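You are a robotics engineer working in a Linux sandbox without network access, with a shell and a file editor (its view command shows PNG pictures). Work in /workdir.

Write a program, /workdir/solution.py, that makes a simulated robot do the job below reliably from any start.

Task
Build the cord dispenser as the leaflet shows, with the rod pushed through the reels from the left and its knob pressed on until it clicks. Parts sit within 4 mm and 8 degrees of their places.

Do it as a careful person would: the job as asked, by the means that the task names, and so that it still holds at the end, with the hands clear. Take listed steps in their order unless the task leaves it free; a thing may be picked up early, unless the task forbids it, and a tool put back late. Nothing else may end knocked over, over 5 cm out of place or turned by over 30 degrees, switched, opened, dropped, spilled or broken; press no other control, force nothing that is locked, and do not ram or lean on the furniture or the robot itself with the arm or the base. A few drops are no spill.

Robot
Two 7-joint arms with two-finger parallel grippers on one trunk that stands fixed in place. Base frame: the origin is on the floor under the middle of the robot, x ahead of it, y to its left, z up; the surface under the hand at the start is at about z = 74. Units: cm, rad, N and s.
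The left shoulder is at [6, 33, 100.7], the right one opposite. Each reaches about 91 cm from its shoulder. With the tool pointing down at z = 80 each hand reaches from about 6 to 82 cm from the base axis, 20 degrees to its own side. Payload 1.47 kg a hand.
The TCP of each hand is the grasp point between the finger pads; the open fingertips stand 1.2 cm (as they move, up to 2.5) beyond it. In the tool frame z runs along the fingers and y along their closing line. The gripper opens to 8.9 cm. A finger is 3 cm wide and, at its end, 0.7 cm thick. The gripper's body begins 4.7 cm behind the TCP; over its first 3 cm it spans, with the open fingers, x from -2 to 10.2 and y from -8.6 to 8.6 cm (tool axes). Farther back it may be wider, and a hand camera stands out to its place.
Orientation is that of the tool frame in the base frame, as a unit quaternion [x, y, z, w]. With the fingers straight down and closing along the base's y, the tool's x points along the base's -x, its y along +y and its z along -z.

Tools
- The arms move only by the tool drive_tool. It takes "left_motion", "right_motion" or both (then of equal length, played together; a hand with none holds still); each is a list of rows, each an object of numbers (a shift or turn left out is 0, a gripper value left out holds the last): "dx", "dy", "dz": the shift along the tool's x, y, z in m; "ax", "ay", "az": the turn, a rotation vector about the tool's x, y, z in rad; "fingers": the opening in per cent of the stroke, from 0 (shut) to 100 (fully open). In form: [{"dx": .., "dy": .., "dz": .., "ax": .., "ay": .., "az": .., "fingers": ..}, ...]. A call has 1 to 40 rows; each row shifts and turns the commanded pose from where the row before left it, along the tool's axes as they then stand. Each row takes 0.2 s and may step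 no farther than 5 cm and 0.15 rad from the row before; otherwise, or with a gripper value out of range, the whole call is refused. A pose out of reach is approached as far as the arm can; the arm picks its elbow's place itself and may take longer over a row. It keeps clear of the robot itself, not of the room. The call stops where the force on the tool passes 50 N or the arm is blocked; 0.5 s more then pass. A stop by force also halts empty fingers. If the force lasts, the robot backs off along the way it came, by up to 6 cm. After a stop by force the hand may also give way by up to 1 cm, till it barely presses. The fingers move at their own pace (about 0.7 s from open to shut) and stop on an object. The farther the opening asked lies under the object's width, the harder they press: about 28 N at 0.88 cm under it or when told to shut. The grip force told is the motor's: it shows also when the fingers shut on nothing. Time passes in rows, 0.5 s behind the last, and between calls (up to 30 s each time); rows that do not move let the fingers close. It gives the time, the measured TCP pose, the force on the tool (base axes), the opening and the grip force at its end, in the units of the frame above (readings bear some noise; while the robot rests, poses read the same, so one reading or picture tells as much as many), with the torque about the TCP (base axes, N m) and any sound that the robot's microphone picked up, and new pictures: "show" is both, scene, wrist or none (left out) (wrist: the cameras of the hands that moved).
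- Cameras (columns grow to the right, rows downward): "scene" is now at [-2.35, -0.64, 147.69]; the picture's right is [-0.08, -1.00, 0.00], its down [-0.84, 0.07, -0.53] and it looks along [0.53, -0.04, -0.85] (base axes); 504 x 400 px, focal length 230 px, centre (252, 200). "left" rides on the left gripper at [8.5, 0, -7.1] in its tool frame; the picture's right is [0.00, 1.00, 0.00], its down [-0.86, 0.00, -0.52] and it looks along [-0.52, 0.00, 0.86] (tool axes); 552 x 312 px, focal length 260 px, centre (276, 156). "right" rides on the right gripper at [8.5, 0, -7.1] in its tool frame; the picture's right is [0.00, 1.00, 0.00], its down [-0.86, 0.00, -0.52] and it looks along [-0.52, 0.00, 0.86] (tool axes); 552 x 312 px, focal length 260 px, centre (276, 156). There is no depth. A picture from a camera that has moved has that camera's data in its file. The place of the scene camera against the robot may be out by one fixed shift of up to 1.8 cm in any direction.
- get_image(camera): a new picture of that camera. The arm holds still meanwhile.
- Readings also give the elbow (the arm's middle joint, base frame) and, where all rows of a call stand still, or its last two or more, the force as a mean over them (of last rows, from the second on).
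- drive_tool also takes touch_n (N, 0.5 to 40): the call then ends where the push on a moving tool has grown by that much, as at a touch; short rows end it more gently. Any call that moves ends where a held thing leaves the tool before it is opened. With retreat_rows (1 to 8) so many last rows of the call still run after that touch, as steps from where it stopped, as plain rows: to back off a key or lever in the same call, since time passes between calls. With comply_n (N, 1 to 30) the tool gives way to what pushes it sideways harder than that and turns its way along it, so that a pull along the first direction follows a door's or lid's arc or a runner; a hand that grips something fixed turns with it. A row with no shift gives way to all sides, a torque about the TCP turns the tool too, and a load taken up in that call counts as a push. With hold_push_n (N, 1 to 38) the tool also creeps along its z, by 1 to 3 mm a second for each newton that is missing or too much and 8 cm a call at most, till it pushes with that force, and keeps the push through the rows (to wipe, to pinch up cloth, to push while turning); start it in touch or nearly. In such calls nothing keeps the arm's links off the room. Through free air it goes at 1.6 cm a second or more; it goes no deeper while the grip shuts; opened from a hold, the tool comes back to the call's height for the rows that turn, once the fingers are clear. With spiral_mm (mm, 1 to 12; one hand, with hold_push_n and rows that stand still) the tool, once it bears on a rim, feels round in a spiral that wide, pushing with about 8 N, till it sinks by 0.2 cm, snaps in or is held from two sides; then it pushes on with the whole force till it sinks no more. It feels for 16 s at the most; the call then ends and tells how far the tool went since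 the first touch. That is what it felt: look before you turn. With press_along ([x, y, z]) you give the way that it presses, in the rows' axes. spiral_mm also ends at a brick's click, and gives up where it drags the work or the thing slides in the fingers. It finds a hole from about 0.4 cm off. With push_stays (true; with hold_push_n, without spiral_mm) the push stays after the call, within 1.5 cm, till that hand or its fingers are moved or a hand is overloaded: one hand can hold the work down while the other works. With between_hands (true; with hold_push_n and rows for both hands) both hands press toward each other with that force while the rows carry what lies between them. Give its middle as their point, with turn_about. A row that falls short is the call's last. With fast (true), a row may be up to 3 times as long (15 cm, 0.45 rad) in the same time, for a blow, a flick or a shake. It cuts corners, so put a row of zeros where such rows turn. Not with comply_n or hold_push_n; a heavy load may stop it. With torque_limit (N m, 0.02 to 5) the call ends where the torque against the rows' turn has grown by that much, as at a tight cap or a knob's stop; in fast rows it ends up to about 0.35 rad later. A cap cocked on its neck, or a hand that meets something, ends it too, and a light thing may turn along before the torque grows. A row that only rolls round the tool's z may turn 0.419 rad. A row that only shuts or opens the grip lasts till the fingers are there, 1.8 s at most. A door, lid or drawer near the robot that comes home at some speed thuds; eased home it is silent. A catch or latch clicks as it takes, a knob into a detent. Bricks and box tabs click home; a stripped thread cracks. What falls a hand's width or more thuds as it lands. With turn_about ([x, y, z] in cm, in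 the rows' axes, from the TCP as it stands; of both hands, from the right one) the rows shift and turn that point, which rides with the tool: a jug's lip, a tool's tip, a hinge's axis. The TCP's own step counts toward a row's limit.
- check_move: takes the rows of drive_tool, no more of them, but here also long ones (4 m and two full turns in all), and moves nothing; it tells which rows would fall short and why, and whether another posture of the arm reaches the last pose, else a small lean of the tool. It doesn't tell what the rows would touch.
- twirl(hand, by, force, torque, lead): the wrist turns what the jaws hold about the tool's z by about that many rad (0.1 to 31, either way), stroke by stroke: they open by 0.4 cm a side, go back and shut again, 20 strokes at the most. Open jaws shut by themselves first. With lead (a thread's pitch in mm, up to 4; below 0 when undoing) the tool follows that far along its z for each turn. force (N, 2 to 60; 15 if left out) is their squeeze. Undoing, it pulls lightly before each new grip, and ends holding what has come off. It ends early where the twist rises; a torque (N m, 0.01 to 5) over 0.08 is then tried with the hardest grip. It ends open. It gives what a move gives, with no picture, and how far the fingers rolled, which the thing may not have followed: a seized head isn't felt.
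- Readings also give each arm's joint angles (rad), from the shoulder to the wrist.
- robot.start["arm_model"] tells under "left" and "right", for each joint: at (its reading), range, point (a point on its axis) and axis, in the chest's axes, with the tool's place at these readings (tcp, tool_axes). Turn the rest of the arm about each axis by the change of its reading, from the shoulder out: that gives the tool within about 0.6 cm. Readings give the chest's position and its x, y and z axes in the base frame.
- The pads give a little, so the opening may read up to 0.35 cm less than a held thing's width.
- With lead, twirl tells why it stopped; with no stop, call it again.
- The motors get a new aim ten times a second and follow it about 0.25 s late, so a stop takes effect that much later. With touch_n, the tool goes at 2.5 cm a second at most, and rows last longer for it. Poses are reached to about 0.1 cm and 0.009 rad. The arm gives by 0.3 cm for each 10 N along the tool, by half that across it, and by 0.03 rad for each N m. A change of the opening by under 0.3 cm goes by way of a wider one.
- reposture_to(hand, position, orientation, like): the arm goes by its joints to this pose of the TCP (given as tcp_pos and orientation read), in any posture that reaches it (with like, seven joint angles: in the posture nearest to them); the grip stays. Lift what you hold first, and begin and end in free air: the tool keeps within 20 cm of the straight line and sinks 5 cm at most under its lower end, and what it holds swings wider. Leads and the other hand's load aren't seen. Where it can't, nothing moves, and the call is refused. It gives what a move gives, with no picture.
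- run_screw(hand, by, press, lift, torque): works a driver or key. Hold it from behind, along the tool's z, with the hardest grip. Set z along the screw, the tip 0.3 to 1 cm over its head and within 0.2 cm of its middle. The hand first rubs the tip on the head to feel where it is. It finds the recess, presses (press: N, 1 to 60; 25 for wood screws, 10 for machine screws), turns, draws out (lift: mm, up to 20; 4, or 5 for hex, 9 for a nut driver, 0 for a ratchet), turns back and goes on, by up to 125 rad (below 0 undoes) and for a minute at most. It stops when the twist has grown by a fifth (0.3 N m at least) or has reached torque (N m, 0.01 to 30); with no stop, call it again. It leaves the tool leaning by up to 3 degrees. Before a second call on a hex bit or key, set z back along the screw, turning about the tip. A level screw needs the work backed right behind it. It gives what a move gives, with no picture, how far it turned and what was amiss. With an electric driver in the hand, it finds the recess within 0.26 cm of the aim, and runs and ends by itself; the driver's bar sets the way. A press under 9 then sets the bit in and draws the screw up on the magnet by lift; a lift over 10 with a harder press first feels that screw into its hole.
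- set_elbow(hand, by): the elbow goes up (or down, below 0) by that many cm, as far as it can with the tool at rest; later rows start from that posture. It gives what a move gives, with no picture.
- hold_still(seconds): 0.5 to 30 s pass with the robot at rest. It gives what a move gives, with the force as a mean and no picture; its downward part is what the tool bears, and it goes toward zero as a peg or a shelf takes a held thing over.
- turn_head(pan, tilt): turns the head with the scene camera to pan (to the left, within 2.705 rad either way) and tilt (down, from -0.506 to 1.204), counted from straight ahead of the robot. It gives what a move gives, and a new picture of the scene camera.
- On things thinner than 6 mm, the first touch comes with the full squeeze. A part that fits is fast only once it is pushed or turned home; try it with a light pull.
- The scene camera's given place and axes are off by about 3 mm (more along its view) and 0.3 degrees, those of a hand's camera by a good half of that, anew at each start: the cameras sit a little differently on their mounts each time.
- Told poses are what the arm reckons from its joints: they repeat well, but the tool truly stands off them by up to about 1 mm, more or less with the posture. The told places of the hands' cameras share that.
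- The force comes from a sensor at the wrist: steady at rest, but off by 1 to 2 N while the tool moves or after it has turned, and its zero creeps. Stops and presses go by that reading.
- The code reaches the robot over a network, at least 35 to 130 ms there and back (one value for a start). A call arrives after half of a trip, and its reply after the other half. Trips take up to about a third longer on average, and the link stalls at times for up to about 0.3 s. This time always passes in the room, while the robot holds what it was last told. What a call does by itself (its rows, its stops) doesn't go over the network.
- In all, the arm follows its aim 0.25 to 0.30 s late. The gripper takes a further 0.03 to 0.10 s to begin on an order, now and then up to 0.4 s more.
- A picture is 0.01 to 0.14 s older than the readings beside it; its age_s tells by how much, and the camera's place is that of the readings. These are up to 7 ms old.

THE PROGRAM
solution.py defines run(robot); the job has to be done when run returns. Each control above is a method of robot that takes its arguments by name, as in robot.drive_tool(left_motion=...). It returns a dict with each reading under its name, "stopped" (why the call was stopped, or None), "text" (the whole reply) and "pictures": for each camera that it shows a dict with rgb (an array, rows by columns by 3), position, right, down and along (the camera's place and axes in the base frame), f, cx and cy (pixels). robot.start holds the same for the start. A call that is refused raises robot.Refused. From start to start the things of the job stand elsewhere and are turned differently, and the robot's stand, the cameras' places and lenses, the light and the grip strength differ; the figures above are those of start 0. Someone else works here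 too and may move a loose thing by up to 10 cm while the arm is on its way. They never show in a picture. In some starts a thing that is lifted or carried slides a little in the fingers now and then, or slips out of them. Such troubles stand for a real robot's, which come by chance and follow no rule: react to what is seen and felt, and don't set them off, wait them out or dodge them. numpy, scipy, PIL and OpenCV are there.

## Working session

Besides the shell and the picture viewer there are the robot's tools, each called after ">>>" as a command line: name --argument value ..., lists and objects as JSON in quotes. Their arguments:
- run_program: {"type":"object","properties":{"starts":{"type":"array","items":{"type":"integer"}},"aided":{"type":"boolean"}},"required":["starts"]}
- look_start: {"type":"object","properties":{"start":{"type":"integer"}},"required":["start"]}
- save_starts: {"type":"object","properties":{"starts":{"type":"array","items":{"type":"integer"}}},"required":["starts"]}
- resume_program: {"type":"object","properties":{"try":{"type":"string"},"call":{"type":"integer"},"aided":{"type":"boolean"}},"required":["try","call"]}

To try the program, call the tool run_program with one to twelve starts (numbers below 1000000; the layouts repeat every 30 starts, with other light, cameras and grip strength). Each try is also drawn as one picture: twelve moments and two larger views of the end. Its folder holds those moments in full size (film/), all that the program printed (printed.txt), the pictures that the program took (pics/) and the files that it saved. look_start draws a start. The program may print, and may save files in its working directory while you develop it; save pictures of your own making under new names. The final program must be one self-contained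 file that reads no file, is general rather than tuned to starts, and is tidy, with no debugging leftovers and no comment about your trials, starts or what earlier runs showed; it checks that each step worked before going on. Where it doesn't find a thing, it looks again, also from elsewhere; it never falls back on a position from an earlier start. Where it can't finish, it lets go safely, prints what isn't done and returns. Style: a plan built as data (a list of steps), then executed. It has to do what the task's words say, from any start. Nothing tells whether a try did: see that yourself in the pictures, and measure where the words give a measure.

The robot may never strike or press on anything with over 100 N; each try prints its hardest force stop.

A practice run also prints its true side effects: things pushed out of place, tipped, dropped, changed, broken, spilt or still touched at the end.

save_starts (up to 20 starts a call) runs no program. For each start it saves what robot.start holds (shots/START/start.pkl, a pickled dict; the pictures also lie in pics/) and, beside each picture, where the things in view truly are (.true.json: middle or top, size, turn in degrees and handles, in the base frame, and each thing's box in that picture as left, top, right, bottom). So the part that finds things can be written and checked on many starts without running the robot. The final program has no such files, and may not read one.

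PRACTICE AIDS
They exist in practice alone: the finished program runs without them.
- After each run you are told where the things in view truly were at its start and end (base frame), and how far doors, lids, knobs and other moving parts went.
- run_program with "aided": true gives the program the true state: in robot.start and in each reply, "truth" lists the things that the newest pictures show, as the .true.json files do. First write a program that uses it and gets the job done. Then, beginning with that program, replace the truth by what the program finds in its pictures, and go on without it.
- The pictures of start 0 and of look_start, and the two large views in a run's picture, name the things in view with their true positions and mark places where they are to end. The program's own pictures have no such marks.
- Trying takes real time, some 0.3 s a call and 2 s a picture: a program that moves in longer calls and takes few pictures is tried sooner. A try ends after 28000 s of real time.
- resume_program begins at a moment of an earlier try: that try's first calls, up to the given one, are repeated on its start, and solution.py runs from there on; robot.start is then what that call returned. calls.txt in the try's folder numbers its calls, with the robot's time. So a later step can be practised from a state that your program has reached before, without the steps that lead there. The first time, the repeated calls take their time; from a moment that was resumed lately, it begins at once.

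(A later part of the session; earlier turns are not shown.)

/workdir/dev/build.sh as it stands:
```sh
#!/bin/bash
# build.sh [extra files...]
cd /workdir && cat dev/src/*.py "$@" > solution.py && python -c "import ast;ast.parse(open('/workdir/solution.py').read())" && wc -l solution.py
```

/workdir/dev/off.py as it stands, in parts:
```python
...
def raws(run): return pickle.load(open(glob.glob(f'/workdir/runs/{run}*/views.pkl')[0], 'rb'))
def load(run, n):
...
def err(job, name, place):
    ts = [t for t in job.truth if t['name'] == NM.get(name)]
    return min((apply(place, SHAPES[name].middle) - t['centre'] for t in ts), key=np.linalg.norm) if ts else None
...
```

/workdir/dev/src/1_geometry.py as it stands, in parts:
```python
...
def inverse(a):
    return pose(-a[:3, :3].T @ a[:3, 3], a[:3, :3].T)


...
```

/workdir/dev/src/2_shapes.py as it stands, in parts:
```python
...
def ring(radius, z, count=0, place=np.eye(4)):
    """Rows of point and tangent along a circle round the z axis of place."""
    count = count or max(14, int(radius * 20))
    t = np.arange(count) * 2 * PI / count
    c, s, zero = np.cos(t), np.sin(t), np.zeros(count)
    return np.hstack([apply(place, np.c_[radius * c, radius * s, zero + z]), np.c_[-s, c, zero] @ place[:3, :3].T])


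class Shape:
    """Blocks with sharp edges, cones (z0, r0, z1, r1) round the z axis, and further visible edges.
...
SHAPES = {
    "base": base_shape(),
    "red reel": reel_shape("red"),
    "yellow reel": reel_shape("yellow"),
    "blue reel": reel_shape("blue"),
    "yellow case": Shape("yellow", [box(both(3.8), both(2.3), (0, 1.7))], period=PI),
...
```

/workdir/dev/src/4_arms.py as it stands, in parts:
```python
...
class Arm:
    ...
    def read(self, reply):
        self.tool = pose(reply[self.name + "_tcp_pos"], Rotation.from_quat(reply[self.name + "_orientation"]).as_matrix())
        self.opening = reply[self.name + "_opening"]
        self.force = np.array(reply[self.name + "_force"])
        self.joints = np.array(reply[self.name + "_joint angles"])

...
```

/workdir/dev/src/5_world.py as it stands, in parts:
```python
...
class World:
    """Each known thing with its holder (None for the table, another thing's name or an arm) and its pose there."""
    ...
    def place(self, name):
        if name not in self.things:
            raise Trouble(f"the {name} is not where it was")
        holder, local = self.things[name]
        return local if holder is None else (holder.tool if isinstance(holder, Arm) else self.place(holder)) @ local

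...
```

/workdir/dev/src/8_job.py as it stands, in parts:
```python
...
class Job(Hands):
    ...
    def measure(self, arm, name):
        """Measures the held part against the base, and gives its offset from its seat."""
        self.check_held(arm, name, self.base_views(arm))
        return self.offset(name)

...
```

```bash
cd /workdir; cat dev/src/7_hands*
```

```text
# ---------------------------------------------------------------- moving and looking

CRUISE = TABLE + 9.5
HOVER = 8.0
DETOURS = ((0, 0, 0), (5, 0, 0), (0, 6, 0), (10, 0, 0), (0, 0, 8), (0, 13, 0), (16, 0, 0), (10, 0, 10))
SEARCH_SPOTS = ((42, 14), (42, -16), (58, 14), (58, -16), (32, 8), (34, -12), (44, -36), (60, -34), (62, 0))


class Scout:
    """Moves the hands through free air and finds things with their cameras."""

    def __init__(self, robot):
        self.body = Body(robot)
        self.world = World(self.body)
        self.surveyed = False

    def loaded(self, arm, tool, opening=None):
        """The solids of a hand at this pose, with what it carries."""
        solids = [(tool, hand_blocks(round(opening or arm.opening, 1)))]
        for name, local in self.world.load(arm).items():
            solids.append((tool @ local, SHAPES[name].blocks))
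        return solids

    def cruise(self, arm, goal):
        """The height that a hand keeps on its way: an empty one above everything, a load just above what is near."""
        held = list(self.world.load(arm))
        if not held:
            return CRUISE
        track = np.linspace(arm.aim[:2, 3], goal[:2, 3], 12)
        corners = corners_of(self.world.solids(held + ["leaflet"]))
        near = np.linalg.norm(corners[:, None, :2] - track, axis=2).min(1) < SHAPES[held[0]].radius + 9
        return 1.5 + corners[near, 2].max(initial=TABLE)

    def route(self, arm, goal, joints, opening):
        """Waypoints to the goal that pass over everything, the wrist turning the way that its joints allow.

        None if the other hand is in the way.
        """
        held, other, cruise = list(self.world.load(arm)), self.body.other(arm), self.cruise(arm, goal)
        count = int(max(gap(arm.aim, goal) / 5, np.abs(joints - arm.joints).max() / 0.3)) + 1
        shares = np.arange(count + 1) / count
        plain = [pose(blend(arm.aim, goal, s)[:3, 3], arm.chain(arm.joints + s * (joints - arm.joints))[0][:3, :3])
                 for s in shares]
        plain[0], plain[-1] = arm.aim, goal
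        routes = []
        for inward, outward, up in DETOURS:
            tools, room, apart = [], 2.0, 2.0
            for share, tool in zip(shares, plain):
                aside = inward * unit((self.world.front + 6 - tool[0, 3], 6 * arm.side - tool[1, 3], 0.1))
                tool = pose((aside + (0, outward * arm.side, up)) * min(1, 2 * np.sin(PI * share))) @ tool
                tool = shift(z=max(0, cruise - lowest(self.loaded(arm, tool, opening)))) @ tool
                tools.append(tool)
                if share > 0:
                    solids = self.loaded(arm, tool, opening)
                    room = min(room, self.world.room(solids, held) + (share == 1))
                    apart = min(apart, separation(solids, self.loaded(other, other.tool)) - (share < 1))
            if apart > 0.3:
                routes.append((min(room, apart), tools))
                if min(room, apart) > 1.4:
                    break
        return max(routes, key=first)[1] if routes else None

    def travel(self, arm, goal, opening=None, firm=False):
        """Goes to a pose in free air and arrives with the elbow up. Unless firm, the other hand may be sent aside."""
        joints = arm.solve(goal)
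        if joints is None:
            raise Trouble(f"a pose is out of the {arm.name} hand's reach")
        if gap(arm.aim, goal) > 3 or np.abs(joints - arm.joints).max() > 0.5:
            route = self.route(arm, goal, joints, opening)
            if route is None and not firm:
                self.park(self.body.other(arm))
                route = self.route(arm, goal, joints, opening)
            if route is None:
                raise Trouble("the hands are in each other's way")
            self.body.drive(arm, route, opening=opening)
            above = arm.solve(route[-1])
            if above is not None and (np.abs(above - arm.joints).max() > 0.45 or gap(arm.tool, route[-1]) > 1):
                with contextlib.suppress(Trouble):
                    self.body.reposture(arm, route[-1], above)
                if gap(arm.tool, route[-1]) > 2:
                    raise Trouble(f"the {arm.name} hand did not get through")
        self.body.move(arm, goal, opening=opening, still=1)

    def descend(self, arm, goal, slack=0.0):
        """A straight move that backs off from an unexpected touch, unless that comes within slack of the goal."""
        start = arm.aim
        if self.body.drive(arm, [goal], step=0.5, still=1, touch_n=5)["stopped"]:
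            if gap(arm.tool, goal) > slack:
                self.body.drive(arm, [start])
                raise Trouble(f"the {arm.name} hand met something on its way")
            self.body.drive(arm, [arm.aim @ shift(z=-0.15)])

    def park(self, arm):
        goal = shift(36, 21 if arm.side > 0 else -30, TABLE + 24) @ turn(Z, -arm.side * PI / 2) @ DOWN
        if gap(arm.tool, goal) > 2:
            self.travel(arm, goal, None if self.world.load(arm) else STROKE, firm=True)

    def look(self, arm):
        return self.world.view(arm, self.body.robot.get_image(camera=arm.name)["pictures"][arm.name])

    def look_from(self, arm, tool):
        self.travel(arm, tool, STROKE)
        view = self.look(arm)
        self.world.observe(view)
        return view

    def free_arm(self, spot):
        """The empty hand that is better placed for a spot."""
        return min(self.body.arms, key=lambda arm: (bool(self.world.load(arm)), -arm.side * spot[1]))

    @staticmethod
    def overhead(arm, x, y):
        """The pose from which the camera looks straight down on the table round this point."""
        tool = shift(x + 3.6, y, TABLE + 27) @ DOWN @ turn(Y, 0.54)
        if arm.solve(tool) is None:
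            tool = shift(x - 3.6, y, TABLE + 27) @ turn(Z, PI) @ DOWN @ turn(Y, 0.54)
        return tool

    def close_ups(self, arm, point, bearing):
        """Up to two poses from which the camera sees a point from near by, if possible from opposite sides."""
        tools, joints, other = [], arm.joints, self.body.other(arm)
        for swing, lean in ((0, 0.45), (PI, 0.45), (PI / 2, 0.45), (-PI / 2, 0.45), (0, 0)):
            out, options = apply(turn(Z, bearing + swing) @ turn(Y, lean), Z), []
            for roll in SPINS[::3]:
                tool = frame(point + 23 * out, -out, roll[:3, 0]) @ inverse(arm.mount)
                hand = [(tool, hand_blocks(STROKE))]
                if tool[2, 2] < -0.7 and min(self.world.room(hand), separation(hand, self.loaded(other, other.tool))) > 2:
                    if (posture := arm.solve(tool)) is not None:
                        options.append((np.abs(posture - joints).sum(), tool, posture))
            if options and len(tools) < 2:
                _, tool, joints = min(options, key=first)
                tools.append(tool)
        return tools

    def survey(self):
        """Calibrates the hand cameras and finds what is on the table."""
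        start, views, world = self.body.robot.start, [], self.world
        for arm in self.body.arms:
            arm.mount = camera_on_fingers([start["pictures"][arm.name]], arm.opening)[0]
            views.append(world.view(arm, start["pictures"][arm.name]))
        for view in views:
            world.observe(view)
        leaflet = find_leaflet(views, world.solids())
        if leaflet is not None:
            for name, place in world.load(None).items():
                if SHAPES["leaflet"].blocks[0].distance(apply(inverse(leaflet), place[None, :3, 3] + Z)) < 0:
                    del world.things[name]
            world.put("leaflet", leaflet)
        middle = world.place("base")[0, 3] - 5 if world.known("base") else 44
        for arm in self.body.arms:
            self.travel(arm, self.overhead(arm, np.clip(middle, 38, 56), 17 if arm.side > 0 else -21), STROKE)
            picture = self.body.robot.get_image(camera=arm.name)["pictures"][arm.name]
            arm.mount = camera_on_fingers([start["pictures"][arm.name], picture], arm.opening)[0]
            world.observe(world.view(arm, picture))
        self.surveyed = True
        for name in PARTS:
            self.find(name)

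    def is_surveyed(self):
        return self.surveyed

    def find(self, name):
        """Looks over the table until the part's place is known: first in its usual stance, then in any attitude."""
        world, spots = self.world, list(SEARCH_SPOTS)
        if name in world.last_seen:
            last = apply(world.last_seen[name], SHAPES[name].middle)[:2]
            spots = [last] + sorted(spots, key=lambda spot: np.linalg.norm(last - spot))
        for thorough, spot in itertools.product((True,) if name in world.fallen else (False, True), spots):
            if world.known(name):
                return
            arm, (x, y) = self.free_arm(spot), np.clip(spot, (32, -38), (62, 14))
            views = [self.look_from(arm, self.overhead(arm, x, y + aside)) for aside in ((-6, 6) if thorough else (0,))]
            if thorough and not world.known(name):
                self.hunt(name, views)
        if not world.known(name):
            raise Trouble(f"the {name} is nowhere to be seen")

    def hunt(self, name, views):
        """Seeks a part in any attitude in two views from afar, and makes sure of it from near by."""
        world = self.world
        hints = [world.last_seen[name]] if name in world.last_seen else []
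        if world.known("base"):
            hints.append(world.place("base") @ PARTS[name].seat)
        score, place = world.locate(name, views, hints)
        if score < GONE:
            return
        middle = apply(place, SHAPES[name].paint_middle)
        arm = self.free_arm(middle)
        if gap(self.body.other(arm).tool, place) < 30:
            self.park(self.body.other(arm))
        tools = self.close_ups(arm, middle, np.arctan2(place[1, 2], place[0, 2]))
        if len(tools) == 2:
            score, place = world.locate(name, [self.look_from(arm, tool) for tool in tools], hints + [place])
        if score > PLAUSIBLE:
            world.fallen.add(name)
            world.set_down(name, place)


# ---------------------------------------------------------------- picking, passing and putting down

Way = collections.namedtuple("Way", "likeness picker pick opening fitter grip")


def wide(grip):
    return min(grip.width + 2.2, STROKE)


class Hands(Scout):
    """Gets parts from where they lie into the right grip."""

    def __init__(self, robot):
        super().__init__(robot)
        self.grip, self.way, self.missed = {}, {}, []

    def pick_posture(self, arm, name, tool, width):
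        """What it costs to take a part with the tool at this pose, the opening for it and the wrist's angle.

        None where it can't be done.
        """
        if tool[2, 2] > -0.66 or lowest([(tool, hand_blocks(width))]) < TABLE + 0.05:
            return None
        for play in (2.2, 1.0):
            opening = min(width + play, STROKE)
            hands = [(tool @ shift(z=-back), hand_blocks(opening)) for back in (0, 2, 4, HOVER)]
            room = self.world.room(hands + [(tool, hand_blocks(width))], [name])
            if room > 0.08 and lowest(hands) > TABLE:
                break
        else:
            return None
        low, high = arm.solve(tool), arm.solve(tool @ shift(z=-HOVER))
        if low is None or high is None or np.abs(low - high).max() > 1:
            return None
        misses = sum(alike(tool, other, 1.5, 0.35) for other in self.missed)
        cost = 3 / (0.5 + min(room, 2.5)) + 2 * (2.2 - play) + 6 * (1 + tool[2, 2]) + 4 * abs(tool[2, 1]) + 4 * misses
        return cost + 0.2 * abs(low[6]) - 0.03 * arm.side * tool[1, 3], opening, low[6]

    def fit_posture(self, arm, name, grip, base):
        """What it costs to seat a part in this grip with the wrist and the camera on the arm's own side."""
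        tool = base @ PARTS[name].seat @ grip.tool
        if arm.side * tool[1, 2] > 0.2 or (arm.side * tool[1, 0] < -0.7 and name != "base"):
            return None
        joints = arm.solve(tool)
        room = self.world.room([(tool, hand_blocks(grip.width))], [name, "base"])
        return None if joints is None or room < 0.1 else (1 / min(room, 2.5) + 0.2 * abs(joints[6]), joints[6])

    def seating_ways(self, name, base):
        """Ways, with their costs, to get a part into a grip that seats it, by one hand or by both."""
        part, place = PARTS[name], self.world.place(name)
        for fitter, grip in itertools.product(self.body.arms, part.grips):
            fitting = self.fit_posture(fitter, name, grip, base)
            if fitting is None or self.world.load(fitter):
                continue
            picks = [(fitter, grip)] + [(self.body.other(fitter), other) for other in part.helps
                                        if self.meeting_axes(fitter, grip, other) is not None]
            for (picker, pick), likeness in itertools.product(picks, part.likenesses):
                if picking := self.pick_posture(picker, name, place @ likeness @ pick.tool, pick.width):
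                    cost = picking[0] + fitting[0] + (0.2 * abs(picking[2] - fitting[1]) if picker is fitter else 4)
                    yield cost, Way(likeness, picker, pick, picking[1], fitter, grip)

    def loose_ways(self, name):
        """Ways, with their costs, to lift a part from an awkward place and put it down in the open."""
        shape, place = SHAPES[name], self.world.place(name)
        down, arm = -place[2, :3], self.free_arm(place[:3, 3])
        pinches = [pinch for pinch in PARTS[name].pinches if abs(pinch[1] @ down) < (0.72 if shape.period else 0.3)]
        for (middle, closing, width), lean, aside in itertools.product(pinches, (0, 0.4, -0.4, 0.75, -0.75), (0, 1, -1)):
            approach = apply(turn(closing, lean), unit(down - closing * (closing @ down)))
            start = middle + aside * np.cross(closing, approach)
            shallowest = ((shape.corners - start) @ approach).min() + 0.5 if shape.period else 0.3
            for sense in (1, -1):
                for depth in np.arange(min(shallowest + 1.2, 1), shallowest - 0.01, -0.15):
                    pick, = grips(start + depth * approach, approach, closing, width, [sense])
                    if picking := self.pick_posture(arm, name, place @ pick.tool, width):
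                        cost = picking[0] + self.settling(name, place, place @ pick.tool)[0] + abs(aside) + shallowest - depth
                        yield cost + 0.3 * np.linalg.norm(middle - shape.middle), Way(UPRIGHT, arm, pick, picking[1], None, None)
                        break

    def choose_way(self, name, base):
        cost, way = min(self.seating_ways(name, base), key=first, default=(np.inf, None))
        if cost > 19:
            cost, way = min([(cost - 10, way), *self.loose_ways(name)], key=first)
        if way is None:
            raise Trouble(f"there is no way to take hold of the {name}")
        return way

    def sight(self, name, view):
        """Measures a part that is about to be taken, and forgets it if the view shows that it is gone."""
        world = self.world
        if name not in world.observe(view) and world.known(name):
            if world.holder(name) is None:
                world.follow(name, view, 0.3)
            else:
                guess = world.place(name)
                if world.holder(name) == "rest":
                    guess = shift(z=TABLE + ON_REST[name][2, 3] - guess[2, 3]) @ guess
                score, place = world.fit(name, guess, [view], ON_TABLE * (0.1, 0.1, 0.3, 1, 1, 0.1))
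                if score is not None and score > PLAUSIBLE:
                    world.put(name, place, world.holder(name))
                elif score is not None and score < GONE:
                    world.forget(name)
        if not world.known(name):
            raise Trouble(f"the {name} is not where it was")

    def close_on(self, arm, name, grip, opening):
        self.body.set_fingers(arm, 0)
        if not -0.75 < arm.opening - grip.width < 0.35:
            self.body.set_fingers(arm, opening)
            self.body.drive(arm, [arm.aim @ shift(z=-HOVER)])
            raise Trouble(f"the fingers did not close on the {name}")
        self.world.things[name], self.grip[name] = (arm, inverse(grip.tool)), grip

    def pick(self, name, way):
        """Takes a part up, unless it turns out to lie elsewhere, so that the way has to be chosen anew."""
        arm, world = way.picker, self.world
        if gap(self.body.other(arm).tool, world.place(name)) < 24:
            self.park(self.body.other(arm))
        world.put(name, world.place(name) @ way.likeness, world.holder(name))
        thought = world.place(name)
        self.travel(arm, thought @ way.pick.tool @ shift(z=-HOVER), way.opening)
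        self.sight(name, self.look(arm))
        goal = world.place(name) @ way.pick.tool
        if not alike(world.place(name), thought, 1.2, 0.2):
            return
        self.missed.append(goal)
        try:
            self.body.move(arm, goal @ shift(z=2 - HOVER))
            self.descend(arm, goal, 0.4)
            score, place = world.fit(name, world.place(name), [self.look(arm)])
            if score is not None and (score < GONE or not alike(place, world.place(name), 0.6, 0.15)):
                self.body.move(arm, goal @ shift(z=-HOVER))
                raise Trouble(f"the {name} is not between the fingers")
            self.close_on(arm, name, way.pick, way.opening)
        except Trouble:
            world.forget(name)
            raise
        self.missed.pop()
        self.way[name] = way
        self.body.drive(arm, self.way_out(arm, name), step=1.0)

    def way_out(self, arm, name):
        """Waypoints that lift a part clear; the rod is first drawn out of the base if its tip is in there."""
        tool, world = arm.aim, self.world
        if name == "rod" and world.known("base"):
            x, y, z = apply(inverse(world.place("base")) @ world.place(name), ROD_LENGTH * Z)
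            if abs(x) < WALL_X + 0.3 and np.hypot(y - AXLE_Y, z - AXLE_Z) < 1.3:
                tool = pose(-(x + WALL_X + 0.8) * world.place(name)[:3, 2]) @ tool
        return [tool, shift(z=2.5) @ tool]

    def holds(self, arm, name):
        return -0.75 < arm.opening - self.grip[name].width < 0.35

    def check_held(self, arm, name, views):
        """Measures how a part sits in the fingers. One view shows whether it has slid, two show where it is."""
        world, before, middle = self.world, self.world.place(name), SHAPES[name].middle
        if not self.holds(arm, name):
            raise Trouble(f"the {name} has slipped out")
        gripped, local = inverse(self.grip[name].tool), world.things[name][1]
        pitch = turn_between(UPRIGHT, local @ inverse(gripped))[1]
        centre = apply(local, middle)
        loose, swings = (UNTURNED, (0,)) if name == "rod" else (IN_FINGERS, (-0.15, 0, 0.15))

        def tried(x, z, swing, spread=loose):
            axes = turn(Y, pitch + swing) @ gripped
            at = centre + (x, 0, z)
            at[1] = apply(gripped, middle)[1]
            guess = arm.tool @ pose(at - apply(axes, middle)) @ axes
            score, place = world.fit(name, guess, views, spread, arm.tool[:3, :3], (3, 2, 1.5))
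            change = np.linalg.norm(apply(place, middle) - apply(before, middle))
            return (score or 0) - 0.04 * change - 0.1 * angle(before, place), place

        score, place = tried(0, 0, 0, loose if len(views) > 1 else AT_REST)
        if score < SURE or not alike(place, before, 0.15, 0.025):
            starts = itertools.product((-0.8, -0.4, 0, 0.4, 0.8), (-0.8, -0.4, 0, 0.4, 0.8, 1.3), swings)
            score, place = max((tried(*start) for start in starts), key=first)
        elif len(views) == 1:
            return
        if score < GONE:
            raise Trouble(f"the {name} is not seen in the fingers")
        world.put(name, place, arm)

    @staticmethod
    def meeting_axes(taker, taking, giving):
        """The part's turn at which two hands in these grips lean toward each other; None if they would clash."""
        if separation([(taking.tool, hand_blocks(wide(taking)))], [(giving.tool, hand_blocks(wide(giving)))]) < 0.1:
            return None
        a, b = taking.tool[:3, 2], giving.tool[:3, 2]
        down, left = unit(a + b), unit(b - a) * taker.side
        return turn(X, 0.26 * taker.side) @ inverse(pose(axes=np.column_stack([np.cross(left, -down), left, -down])))

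    def meeting_place(self, name, way):
        """A low place over a free patch of the table, beside the base, where both hands can hold the part."""
        axes, base = self.meeting_axes(way.fitter, way.grip, way.pick), self.world.place("base")
        near = np.array([min(base[0, 3], 56), base[1, 3] - 16 * way.fitter.side])
        spots = self.world.open_spots(name, near, 6)[:60]
        for height, spot in itertools.product((9, 11, 14, 17, 20), spots):
            place = shift(*spot, TABLE + height) @ axes
            holds = ((way.picker, place @ way.pick.tool), (way.fitter, place @ way.grip.tool))
            poses = [(arm, tool @ shift(z=back)) for arm, tool in holds for back in (0, -HOVER)]
            hands = [(tool, hand_blocks(STROKE)) for _, tool in poses]
            if (lowest(hands) > TABLE + 4 and self.world.room(hands, [name]) > 2.5
                    and all(arm.solve(tool) is not None for arm, tool in poses)):
                return place
        raise Trouble(f"there is no room to pass the {name} on")

    def pass_on(self, name, way):
        """Hands a part over in the air."""
        giver, taker, world = way.picker, way.fitter, self.world
        self.travel(giver, self.meeting_place(name, way) @ way.pick.tool)
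        self.check_held(giver, name, [self.look(giver)])
        self.travel(taker, world.place(name) @ way.grip.tool @ shift(z=-HOVER), wide(way.grip), firm=True)
        for back in (-3.0, 0.0):
            score, place = world.fit(name, world.place(name), [self.look(taker)], LOOSE * 0.3)
            if (score or 0) < PLAUSIBLE:
                self.body.move(taker, taker.aim @ shift(z=-4))
                raise Trouble(f"the {taker.name} hand does not see the {name}")
            world.put(name, place, giver)
            self.descend(taker, place @ way.grip.tool @ shift(z=back))
        self.close_on(taker, name, way.grip, wide(way.grip))
        self.body.set_fingers(giver, wide(way.pick))
        self.body.move(giver, giver.aim @ shift(z=-HOVER))

    def settling(self, name, place, tool):
        """The turn that lets a part, held like this, settle in a stance from which it can be taken; and its cost."""
        shape, options = SHAPES[name], []
        hand = corners_of([(tool, hand_blocks(2.0))])
        for (rank, stance), likeness in itertools.product(enumerate(shape.stances), PARTS[name].likenesses):
            up = place[:3, :3] @ (stance @ inverse(likeness))[2, :3]
            axis, swing = unit(np.cross(up, Z) + 1e-9), np.arccos(np.clip(up[2], -1, 1))
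            for share in (1, 0.8, 0.6, 0.4, 0):
                spin = turn(axis, share * swing)
                depth = apply(spin @ place, shape.corners)[:, 2].min() - apply(spin, hand)[:, 2].min()
                awkward = (spin @ tool)[2, 2] > -0.64 or depth > 0.6
                options.append((1.5 * rank + swing + 6 * (1 - share) * swing + 20 * awkward, spin))
                if not awkward:
                    break
        return min(options, key=first)

    def put_down(self, name):
        """Puts a held part down in the open, to be looked for again."""
        world, arm = self.world, self.world.holder(name)
        level = self.settling(name, world.place(name), arm.tool)[1] @ arm.tool
        middle = apply(level @ world.things[name][1], SHAPES[name].middle)
        spots = world.open_spots(name, arm.tool[:3, 3], SHAPES[name].radius + 4)[:40]
        for spot, yaw in itertools.product(spots, (0, 1.5, -1.5, 3)):
            goal = shift(*spot, TABLE) @ turn(Z, yaw) @ pose(-middle) @ level
            goal = shift(z=TABLE - lowest(self.loaded(arm, goal))) @ goal
            if (world.room(self.loaded(arm, goal, wide(self.grip[name])), [name]) > 1.5
                    and all(arm.solve(shift(z=up) @ goal) is not None for up in (0, HOVER))):
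                break
        else:
            raise Trouble(f"there is no room to put the {name} down")
        self.travel(arm, shift(z=3) @ goal)
        self.body.drive(arm, [shift(z=-0.8) @ goal], step=0.3, touch_n=3)
        self.body.drive(arm, [shift(z=0.15) @ arm.aim])
        world.forget(name)
        self.body.set_fingers(arm, wide(self.grip[name]))
        self.body.move(arm, arm.aim @ shift(z=-HOVER), step=2)

    def fetch(self, name, base):
        """Gets a part into a grip that seats it in the base at that pose, and gives the arm."""
        for _ in range(8):
            holder, way = self.world.holder(name), self.way.get(name)
            if not isinstance(holder, Arm):
                self.find(name)
                self.pick(name, self.choose_way(name, base))
            elif way.fitter is None:
                self.put_down(name)
            elif holder is not way.fitter:
                self.pass_on(name, way)
            else:
                return holder
        raise Trouble(f"the {name} could not be brought into the right grip")

    def let_go(self, arm, name, holder, spread=1.2):
        """Opens the fingers a little, leaves the part with its new holder and draws the hand back."""
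        self.world.put(name, self.world.place(name), holder)
        self.body.set_fingers(arm, min(self.grip[name].width + spread, STROKE))
        self.body.move(arm, shift(z=HOVER) @ arm.aim, step=2.5, still=1)

    def recover(self, put_down):
        """After trouble: notes what the fingers have lost, lifts both hands clear and, if asked, empties them."""
        for arm in self.body.arms:
            for name in self.world.load(arm):
                if not self.holds(arm, name):
                    self.world.forget(name)
        for arm in self.body.arms:
            rise = CRUISE - lowest(self.loaded(arm, arm.tool))
            if rise > 0.5 and gap(*[arm.tool for arm in self.body.arms]) > 12:
                self.body.drive(arm, [shift(z=rise) @ arm.aim], step=2)
        for arm in self.body.arms if put_down else ():
            for name in self.world.load(arm):
                self.put_down(name)
```

```bash
cd /workdir; cat /tmp/t2.py; cat dev/off.py dev/hooks.py dev/resume.py dev/sub.py; ls; ls tries 2>/dev/null | tail -20
```

```text
exec(open('/workdir/dev/off.py').read())
import re
for run in ['020_start0','020_start1','020_start3']+[f'022_start{i}' for i in range(4,12)]:
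    vs=[]; k=0; out=[]
    for l in open(f'/workdir/runs/{run}/dev.log'):
        if m:=re.match(r'  view (\d+)',l): vs.append(int(m[1]))
        if 'held2 rod' in l and k<3:
            k+=1; a,b=vs[-2:]
            _,v2,_=load(run,b); job,v1,arm=load(run,a); w=job.world; job.truth=raws(run)[b-1]['truth']
            w.things['rod']=(arm,inverse(job.grip['rod'].tool)); job.look=lambda ar: v1 if ar.name==arm.name else v2
            sc=[]; f=World.fit
            def fit(self,n,*a,**k):
                r=f(self,n,*a,**k)
                if n=='rod': sc.append(r[0] or 0)
                return r
            World.fit=fit; p0=w.place('rod')
            try: job.measure(arm,'rod'); out.append(f"{sc[0]:.2f}/{max(sc):.2f} sh{v1.shows(ROD_HEAD,p0):.1f},{v2.shows(ROD_HEAD,p0):.1f} d{w.place('rod')[:3,3]-p0[:3,3]} e{err(job,'rod',w.place('rod'))}")
            except Trouble as e: out.append(str(e))
            World.fit=f
    print(run,*out,sep='\n   ')
import sys, pickle, json, glob, types, time
exec(''.join(open(f).read() for f in sorted(glob.glob('/workdir/dev/src/*.py'))))
np.set_printoptions(precision=2, suppress=True, linewidth=200)
NM = {'base': 'dispenser base', 'red reel': 'red cord reel', 'yellow reel': 'yellow cord reel', 'blue reel': 'blue cord reel', 'comb': 'cord comb',
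       'rest': 'parts rest', 'knob': 'rod knob', 'rod': 'reel rod', 'first divider': 'divider', 'second divider': 'divider', 'leaflet': 'leaflet',
       'yellow case': 'yellow sample case', 'green case': 'green sample case'}
@functools.cache
def raws(run): return pickle.load(open(glob.glob(f'/workdir/runs/{run}*/views.pkl')[0], 'rb'))
def load(run, n):
    r = raws(run)[n - 1]; job = Job(types.SimpleNamespace(start=pickle.load(open('/workdir/shots/0/start.pkl', 'rb'))))
    arms = {a.name: a for a in job.body.arms}
    for a in job.body.arms:
        a.tool, a.opening = r['arms'][a.name]; a.aim = a.tool
        ms = [x['mount'] for x in raws(run)[:n + 1] if x['arm'] == a.name]
        if ms: a.mount = ms[-1]
    job.world.things = {k: (arms.get(h, h), l) for k, (h, l) in r['things'].items()}
    job.world.wall = r.get('wall', 45); job.grip = {k: Grip(*g) for k, g in r.get('grip', {}).items()}
    job.truth = r['truth']
    return job, job.world.view(arms[r['arm']], r['picture']), arms[r['arm']]
def err(job, name, place):
    ts = [t for t in job.truth if t['name'] == NM.get(name)]
    return min((apply(place, SHAPES[name].middle) - t['centre'] for t in ts), key=np.linalg.norm) if ts else None
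def overlay(v, items, k=3, crop=None, others=()):
    im = cv2.resize(v.rgb, None, fx=k, fy=k, interpolation=cv2.INTER_CUBIC)
    for name, p in items:
        rows = visible_edges(SHAPES[name], p, v, [(q, SHAPES[o].blocks) for o, q in items if o != name] + list(others))
        for x, y in (v.project(apply(p, rows[:, :3])) + 0.5) * k: cv2.circle(im, (int(x * 8), int(y * 8)), 10, (0, 255, 0), -1, cv2.LINE_AA, 3)
    if crop is not None:
        c = (v.project(crop[0][None])[0] * k).astype(int); r = int(crop[1] * k); im = np.pad(im, ((r, r), (r, r), (0, 0)))[c[1]:c[1] + 2 * r, c[0]:c[0] + 2 * r]
    return np.ascontiguousarray(im[::-1, ::-1, ::-1])


# ======================= development hooks
import time, pickle, sys, traceback
np.set_printoptions(precision=2, suppress=True, linewidth=200)
_LOG = open('dev.log', 'w'); _S = dict(n=0, job=None, truth={}, t=0, pic=0, views=[], calls=[], raw=[])
_NM = {'base': 'dispenser base', 'red reel': 'red cord reel', 'yellow reel': 'yellow cord reel', 'blue reel': 'blue cord reel', 'comb': 'cord comb',
       'rest': 'parts rest', 'knob': 'rod knob', 'rod': 'reel rod', 'first divider': 'divider', 'second divider': 'divider',
       'yellow case': 'yellow sample case', 'green case': 'green sample case'}
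def _log(*a):
    print(*a, file=_LOG, flush=True)
def _err(name, place):
    ts = [t for t in _S['truth'] if t['name'] == _NM.get(name)]
    if not ts: return ''
    m = apply(place, SHAPES[name].middle); e = min((m - t['centre'] for t in ts), key=np.linalg.norm)
    return f' err{e}'
_call = Body.call
def call(self, control, **k):
    t0 = time.time(); r = _call(self, control, **k); _S['n'] += 1
    if r.get('pictures') and 'truth' in r: _S['truth'] = r['truth']
    h = k.get('hand') or k.get('camera') or ('left' if 'left_motion' in k else 'right')
    rows = k.get(h + '_motion', [])
    opts = {a: b for a, b in k.items() if 'motion' not in a and a not in ('position', 'orientation', 'like', 'hand')}
    if h == 'scene': h = 'left'
    arm = self.left if h == 'left' else self.right
    _log(f"#{_S['N']} t{r['time_s']:.1f} {control[:5]} {h[0]} n{len(rows)} {opts} p{arm.tool[:3,3]} F{arm.force} o{arm.opening} g{r[h+'_grasp_force']} q3={arm.joints[2]:.2f} q7={arm.joints[6]:.2f}",
         'STOP ' + r['stopped'][:(600 if 'spiral_mm' in k else 90)].replace('stopped in ', '').replace('the force on the tool changed by as much as was', 'touch') if r['stopped'] else '', {a: b for a, b in r.items() if 'went' in a or 'mean' in a and h in a} if 'hold_push_n' in k or k.get('touch_n', 0) > 9 else '', [l for l in r['text'].split('\n') if any(w in l for w in ('sound', 'click', 'thud', 'heard'))] or '')
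    _S['calls'].append((control, opts, {a: b for a, b in r.items() if a != 'pictures'}))
    return r
Body.call = call
_fit = World.fit
def fit(self, name, guess, views, *a, **k):
    s, p = _fit(self, name, guess, views, *a, **k)
    if _S.get('holding'): _S['hf'].append((s, p))
    else:
        for view in views: view.fits.append((name, s, p, view.camera))
    if not _S.get('searching') and not _S.get('holding') and not _S.get('quiet') and (name == _S.get('part') or name == 'base' or (s or 0) < 0.5):
        _log(f"    fit {name} {'None' if s is None else round(s, 2)} moved {p[:3,3]-guess[:3,3]} rot {np.degrees(guess[:3,:3] @ turn_between(guess, p))}{_err(name, p)}")
    return s, p
World.fit = fit
_search = World.search
def search(self, name, view, *a, **k):
    _S['searching'] = True; r = _search(self, name, view, *a, **k); _S['searching'] = False
    if r[0] > 0.4: _log(f"    search {name} {r[0]:.2f} at {r[1][:3,3]}{_err(name, r[1])}")
    return r
World.search = search
def _flush():
    for n, v in _S['views']:
        im = cv2.resize(v.rgb, None, fx=2, fy=2, interpolation=cv2.INTER_CUBIC); best = {}
        for name, s, p, cam in v.fits:
            if (s or 0) >= best.get(name, (-1,))[0]: best[name] = (s or 0, v.camera @ inverse(cam) @ p)
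        for name, (s, p) in best.items():
            rows = visible_edges(SHAPES[name], p, v, [(q, SHAPES[o].blocks) for o, (t, q) in best.items() if o != name and t > 0.45])
            for x, y in (v.project(apply(p, rows[:, :3])) + 0.5) * 2: im[int(y) - 1:int(y) + 1, int(x) - 1:int(x) + 1] = (0, 255, 0) if s > 0.45 else (255, 0, 255)
        im = np.ascontiguousarray(im[::-1, ::-1]); cv2.putText(im, str(n), (5, 25), 0, 0.9, (255, 0, 0), 2)
        cv2.imwrite(f'ov_{n:03d}.jpg', im[..., ::-1], [cv2.IMWRITE_JPEG_QUALITY, 88])
    _S['views'] = []
_view = World.view
def view(self, arm, picture):
    v = _view(self, arm, picture); v.fits = []; _S['pic'] += 1; _S['views'].append((_S['pic'], v)); _log(f"  view {_S['pic']} {arm.name}")
    _S['raw'].append(dict(n=_S['pic'], arm=arm.name, picture=dict(picture), mount=arm.mount, arms={a.name: (a.tool, a.opening) for a in self.body.arms}, truth=_S['truth'], wall=self.wall,
                          grip={k: tuple(g) for k, g in _S['job'].grip.items()},
                          things={k: (h.name if isinstance(h, Arm) else h, l) for k, (h, l) in self.things.items()}))
    if len(_S['views']) > 3:
        keep = _S['views'][-2:]; _S['views'] = _S['views'][:-2]; _flush(); _S['views'] = keep
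    return v
World.view = view
_held = Hands.check_held
def check_held(self, arm, name, views):
    before = self.world.things[name][1]; _S['holding'] = True; _S['hf'] = fits = []
    try: _held(self, arm, name, views)
    finally:
        _S['holding'] = False; now = self.world.things[name][1]; place = self.world.place(name); m = SHAPES[name].middle
        s = [f[0] or 0 for f in fits if alike(f[1], place, 1e-6, 1e-6)] or [f[0] or 0 for f in fits[:1]]
        for view in views: view.fits = [f for f in view.fits if f[0] != name] + [(name, (s or [0])[0], place, view.camera)]
        nom = inverse(self.grip[name].tool)
        _log(f"    held{len(views)} {name} {np.round(s[:1], 2)} first {(fits[0][0] or 0) if fits else -1:.2f} n{len(fits)} moved {apply(now, m) - apply(before, m)} nominal+ {apply(now, m) - apply(nom, m)} rot {np.degrees(nom[:3,:3] @ turn_between(nom, now))}{_err(name, place)}")
Hands.check_held = check_held
_offset = Job.offset
def offset(self, name):
    o = _offset(self, name); seat = self.world.place('base') @ PARTS[name].seat
    _log(f"    offset {name} {o} rot {np.degrees(PARTS[name].seat[:3,:3] @ turn_between(seat, self.world.place(name)))}"); return o
Job.offset = offset
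def _trace(cls, fn):
    f = getattr(cls, fn)
    def g(self, *a, **k):
        t0 = time.process_time(); _log(f"> {fn}", *[x for x in a if isinstance(x, str)])
        if fn == 'fetch': _S['part'] = a[0]
        try: r = f(self, *a, **k)
        finally: pass
        if fn == 'choose_way': _log(f"  way {r.picker.name}->{r.fitter and r.fitter.name} z{(self.world.place(a[0]) @ r.likeness @ r.pick.tool)[:3,2]} w{r.pick.width} o{r.opening:.1f} cpu {time.process_time()-t0:.1f}")
        return r
    setattr(cls, fn, g)
for _fn in ('fetch', 'choose_way', 'pick', 'pass_on', 'let_go', 'recover', 'put_down'): _trace(Hands, _fn)
for _fn in ('line_up', 'review', 'watch'): _trace(Job, _fn)
_trace(Scout, 'hunt')
def _quiet(cls, fn, report):
    f = getattr(cls, fn)
    def g(self, *a, **k):
        was = _S.get('quiet'); _S['quiet'] = True; _S['best'] = {}
        try: r = f(self, *a, **k)
        finally: _S['quiet'] = was
        report(self, r, *a); return r
    setattr(cls, fn, g)
def _rep_nearby(w, r, name, view):
    if name == _S.get('part') or name == 'base' or (r[0] or 0) < 0.5:
        _log(f"    fit {name} {'None' if r[0] is None else round(r[0], 2)} moved {r[1][:3,3]-w.place(name)[:3,3]}{_err(name, r[1])}")
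_quiet(World, 'nearby', _rep_nearby)
_review = Job.review
def review(self, arm, name):
    views = Job.base_views
    def bv(self, arm):
        r = views(self, arm); _S['quiet'] = True; _S['rv'] = r; return r
    Job.base_views = bv; _S['rv'] = []
    try: _review(self, arm, name)
    finally:
        Job.base_views = views; _S['quiet'] = False
        sc = sorted([round(f[1] or 0, 2) for v in _S['rv'][:1] for f in v.fits if f[0] == name], reverse=True)[:3]
        if self.world.known(name): _log(f"    reviewed {name} {sc} off {_offset(self, name)}{_err(name, self.world.place(name))}")
        else: _log(f"    reviewed {name} {sc} gone")
Job.review = review
_locate = World.locate
def locate(self, name, views, hints):
    t0 = time.process_time(); _S['searching'] = True; s, p = _locate(self, name, views, hints); _S['searching'] = False
    for v in views: v.fits = [f for f in v.fits if f[0] != name] + ([(name, s, p, v.camera)] if p is not None else [])
    _log(f"    locate {name} {s:.2f}", '' if p is None else f"at {apply(p, SHAPES[name].middle)} up {p[2,:3]}{_err(name, p)}", f"cpu {time.process_time()-t0:.1f}"); return s, p
World.locate = locate
_cw = Hands.choose_way
_init = Job.__init__
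def init(self, robot):
    _S['job'] = self; _init(self, robot)
Job.__init__ = init
def _snap():
    j = _S['job']; w = j.world
    return dict(things={k: (h.name if isinstance(h, Arm) else h, l) for k, (h, l) in w.things.items()}, wall=w.wall, fallen=set(w.fallen), last_seen=dict(w.last_seen),
                grip={k: tuple(g) for k, g in j.grip.items()}, arms={a.name: (a.aim, a.mount) for a in j.body.arms}, start=_S['start'], step=_S.get('step'),
                front=w.front, clicked=j.clicked, missed=list(j.missed), way={k: [x.name if isinstance(x, Arm) else tuple(x) if isinstance(x, Grip) else x for x in v] for k, v in j.way.items()})
class _Robot:
    def __init__(self, robot): self._r = robot; self.start = robot.start; self.Refused = robot.Refused
    def __getattr__(self, name):
        f = getattr(self._r, name)
        def g(**k):
            _S['snaps'][_S['N']] = _snap(); _S['N'] += 1; r = f(**k)
            if r.get('pictures') and 'truth' in r: _S['truth'] = r['truth']
            return r
        return g
def _stepper(i, step):
    def action(job, *a):
        _S['step'] = i; _log(f"=== step {i} {step.outcome} (after call {_S['N']})")
        try: return step.action(job, *a)
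        except Trouble as e: _log(f"!!! {e}"); raise
    return step._replace(action=action)
PLAN = [_stepper(i, step) for i, step in enumerate(PLAN)]
RESUME = globals().get('RESUME')
_run = run
def run(robot):
    global PLAN
    t0 = time.time(); _S['truth'] = robot.start.get('truth', []); _S['N'] = 0; _S['snaps'] = {}; robot = _Robot(robot)
    _S['start'] = {k: v for k, v in robot.start.items() if k not in ('pictures', 'truth')}
    if RESUME:
        snap = RESUME['snap']; robot.start = {**snap['start'], **robot.start}; _S['start'] = snap['start']; _S['N'] = RESUME['call']
        PLAN = PLAN[:RESUME.get('stop')]
        def restore(self, robot):
            _S['job'] = self; _init(self, robot); arms = {a.name: a for a in self.body.arms}; w = self.world
            w.things = {k: (arms.get(h, h), np.array(l)) for k, (h, l) in snap['things'].items()}; w.wall, w.fallen, w.last_seen = snap['wall'], snap['fallen'], snap['last_seen']
            self.grip = {k: Grip(*g) for k, g in snap['grip'].items()}
            for a in self.body.arms: a.aim, a.mount = snap['arms'][a.name]
            self.surveyed, w.front, self.clicked, self.missed = True, snap.get('front', 36), snap.get('clicked', False), snap.get('missed', [])
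            self.way = {k: Way(*[arms[x] if isinstance(x, str) else Grip(*x) if isinstance(x, tuple) else x for x in v]) for k, v in snap.get('way', {}).items()}
            if RESUME.get('first'): exec(RESUME['first'], globals(), dict(self=self, job=self))
        Job.__init__ = restore
    try: _run(robot)
    except Exception: _log(traceback.format_exc()); raise
    finally:
        _S['snaps'][_S['N']] = _snap()
        _flush(); pickle.dump(_S['raw'], open('views.pkl', 'wb')); pickle.dump(_S['calls'], open('calls.pkl', 'wb')); pickle.dump(_S['snaps'], open('snaps.pkl', 'wb'))
        print('calls', _S['N'], 'views', _S['pic'], 'real', round(time.time() - t0), 'cpu', round(time.process_time()))
"""resume.py RUN CALL [STOP [first-code]]: builds solution.py to resume RUN after CALL."""
import sys, glob, pickle, base64, subprocess
run, call = glob.glob(f'/workdir/runs/{sys.argv[1]}*')[0], int(sys.argv[2])
snap = pickle.load(open(run + '/snaps.pkl', 'rb'))[call]
step = snap['step']
r = dict(snap=snap, call=call, step=step, stop=int(sys.argv[3]) if len(sys.argv) > 3 else None, first=sys.argv[4] if len(sys.argv) > 4 else None)
open('/tmp/resume_data.py', 'w').write(f"\nimport pickle, base64\nRESUME = pickle.loads(base64.b64decode({base64.b64encode(pickle.dumps(r))!r}))\n")
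subprocess.run(['/workdir/dev/build.sh', '/tmp/resume_data.py', 'dev/hooks.py']); print(run, call, step)
def sub(f, a, b, n=1):
    f = f if '/' in f else [x for x in __import__('glob').glob('/workdir/dev/src/*.py') if f in x][0]
    s = open(f).read(); assert s.count(a) >= 1, (f, a); assert n != 1 or s.count(a) == 1, ('many', f, a); open(f, 'w').write(s.replace(a, b))
def between(f, a, b, new):
    f = [x for x in __import__('glob').glob('/workdir/dev/src/*.py') if f in x][0]
    s = open(f).read(); i = s.index(a); j = s.index(b, i) if b else len(s); open(f, 'w').write(s[:i] + new + s[j:])
all_truth.txt
dev
pics
runs
shots
solution.py
start0
tt.py
```

```bash
cd /workdir; export OMP_NUM_THREADS=1 OPENBLAS_NUM_THREADS=1; cat > /tmp/t3.py <<'E'
exec(open('/workdir/dev/off.py').read())
import re
cases=[]
for run in ['020_start0','020_start1','020_start3']+[f'022_start{i}' for i in range(4,12)]:
    vs=[]; k=0
    for l in open(f'/workdir/runs/{run}/dev.log'):
        if m:=re.match(r'  view (\d+)',l): vs.append(int(m[1]))
        if 'held2 rod' in l and k<2:
            k+=1; cases.append((run,*vs[-2:]))
def head(R,L,r0,c):
    own = [(-L, r0, -L+c, R), (-L+c, R, 0, R)]
    rims = [ring(r0, -L), ring(R, -L+c), ring(R, 0)]
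    return Shape("brown", cones=own, marks=rims, paint=[np.vstack(rims)[:, :3]], stances=[])
for par in eval(sys.argv[1]):
    ROD_HEAD=head(*par); es=[]; ss=[]
    for run,a,b in cases:
        _,v2,_=load(run,b); job,v1,arm=load(run,a); w=job.world; job.truth=raws(run)[b-1]['truth']
        w.things['rod']=(arm,inverse(job.grip['rod'].tool)); job.look=lambda ar: v1 if ar.name==arm.name else v2
        sc=[]; f=World.fit
        def fit(self,n,*a,**k):
            r=f(self,n,*a,**k)
            if n=='rod': sc.append(r[0] or 0)
            return r
        World.fit=fit
        try:
            job.measure(arm,'rod'); e=err(job,'rod',w.place('rod')); es.append(e@w.place('base')[:3,:3]); ss.append(max(sc))
        except Trouble as e: print(e)
        World.fit=f
    es=np.array(es); print(par,'mean',es.mean(0),'sd',es.std(0),'score',np.mean(ss).round(2)); print('   z',es[:,2])
E
python /tmp/t3.py "[(1.1,2.2,.82,.35),(1.08,2.2,.8,.35),(1.06,2.2,.78,.35)]" & python /tmp/t3.py "[(1.08,2.15,.8,.35),(1.07,2.15,.78,.3),(1.06,2.1,.78,.3)]"; wait
```

```text
(1.08, 2.15, 0.8, 0.35) mean [-0.01 -0.01 -0.04] sd [0.06 0.05 0.07] score 0.7
   z [-0.13  0.01 -0.09 -0.03  0.01  0.06 -0.03 -0.   -0.01  0.11 -0.15 -0.07 -0.08 -0.13  0.05 -0.03 -0.04 -0.1  -0.08 -0.01 -0.15  0.04]
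(1.07, 2.15, 0.78, 0.3) mean [-0.01 -0.01 -0.01] sd [0.05 0.05 0.06] score 0.72
   z [-0.04 -0.05  0.01 -0.02  0.05  0.07 -0.01  0.01  0.03  0.14 -0.08 -0.05 -0.03 -0.09  0.1  -0.02 -0.01 -0.09 -0.04  0.02 -0.07  0.06]
(1.06, 2.1, 0.78, 0.3) mean [-0.05 -0.01  0.07] sd [0.06 0.05 0.08] score 0.72
   z [ 0.06  0.05  0.15  0.03  0.17  0.13  0.03 -0.03  0.17  0.22  0.03 -0.01  0.08 -0.01  0.24 -0.01  0.1  -0.07  0.09  0.09  0.01  0.06]
(1.1, 2.2, 0.82, 0.35) mean [ 0.04 -0.01 -0.15] sd [0.06 0.05 0.12] score 0.69
   z [-0.31  0.24 -0.21 -0.06 -0.17 -0.08 -0.18 -0.09 -0.19  0.02 -0.33 -0.15 -0.26 -0.2  -0.13 -0.11 -0.22 -0.16 -0.25 -0.06 -0.31 -0.04]
(1.08, 2.2, 0.8, 0.35) mean [ 0.03 -0.01 -0.08] sd [0.06 0.05 0.09] score 0.69
   z [-0.2   0.16 -0.12 -0.04 -0.1   0.02 -0.07 -0.02 -0.13  0.07 -0.2  -0.09 -0.13 -0.18 -0.03 -0.05 -0.16 -0.13 -0.19  0.01 -0.15  0.03]
(1.06, 2.2, 0.78, 0.35) mean [ 0.02 -0.01 -0.03] sd [0.06 0.05 0.07] score 0.68
   z [-0.16  0.08 -0.01 -0.02 -0.05  0.09 -0.09 -0.03 -0.04  0.15 -0.08 -0.05 -0.01 -0.06  0.02 -0.02 -0.07 -0.09 -0.15  0.03 -0.03 -0.  ]
```

```bash
cd /workdir; export OMP_NUM_THREADS=1 OPENBLAS_NUM_THREADS=1; cat > /tmp/t4.py <<'E'
exec(open('/workdir/dev/off.py').read())
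import re
cases=[]
for run in ['020_start1']+[f'022_start{i}' for i in range(4,12)]:
    vs=[]; k=0
    for l in open(f'/workdir/runs/{run}/dev.log'):
        if m:=re.match(r'  view (\d+)',l): vs.append(int(m[1]))
        if 'held2 knob' in l and k<3:
            k+=1; cases.append((run,*vs[-2:]))
def head(R,L,r0,c):
    own = [(-L, r0, -L+c, R), (-L+c, R, 0, R)]
    rims = [ring(r0, -L), ring(R, -L+c), ring(R, 0)]
    s=Shape("brown", cones=own, marks=rims+[ring(.52,0)], paint=[np.vstack(rims)[:, :3]], stances=[]); s.middle=np.array([0,0,-1.1]); return s
for par in eval(sys.argv[1]):
    SHAPES['knob']=head(*par); es=[]; ss=[]
    for run,a,b in cases:
        _,v2,_=load(run,b); job,v1,arm=load(run,a); w=job.world; job.truth=raws(run)[b-1]['truth']
        job.look=lambda ar: v1 if ar.name==arm.name else v2
        sc=[]; f=World.fit
        def fit(self,n,*a,**k):
            r=f(self,n,*a,**k)
            if n=='knob': sc.append(r[0] or 0)
            return r
        World.fit=fit
        try:
            job.measure(arm,'knob'); e=err(job,'knob',w.place('knob')); es.append(e@w.place('base')[:3,:3]); ss.append(max(sc))
        except Trouble as e: print(e)
        World.fit=f
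    es=np.array(es); print(par,'mean',es.mean(0),'sd',es.std(0),'score',np.mean(ss).round(2)); print('   z',es[:,2])
E
python /tmp/t4.py "[(1.1,2.2,.82,.35)]" & python /tmp/t4.py "[(1.07,2.15,.78,.3)]"; wait
```

```text
(1.1, 2.2, 0.82, 0.35) mean [ 0.02  0.01 -0.03] sd [0.04 0.02 0.05] score 0.78
   z [-0.1  -0.   -0.08 -0.04 -0.01 -0.07 -0.07 -0.08 -0.1  -0.1   0.02 -0.01  0.03 -0.06 -0.01  0.01 -0.05 -0.03  0.03  0.06]
(1.07, 2.15, 0.78, 0.3) mean [0.07 0.01 0.02] sd [0.05 0.02 0.11] score 0.8
   z [ 0.06  0.15 -0.05 -0.01  0.02 -0.05 -0.07 -0.06 -0.11 -0.1   0.04  0.01  0.05 -0.04  0.42  0.04 -0.03  0.    0.06  0.09]
```

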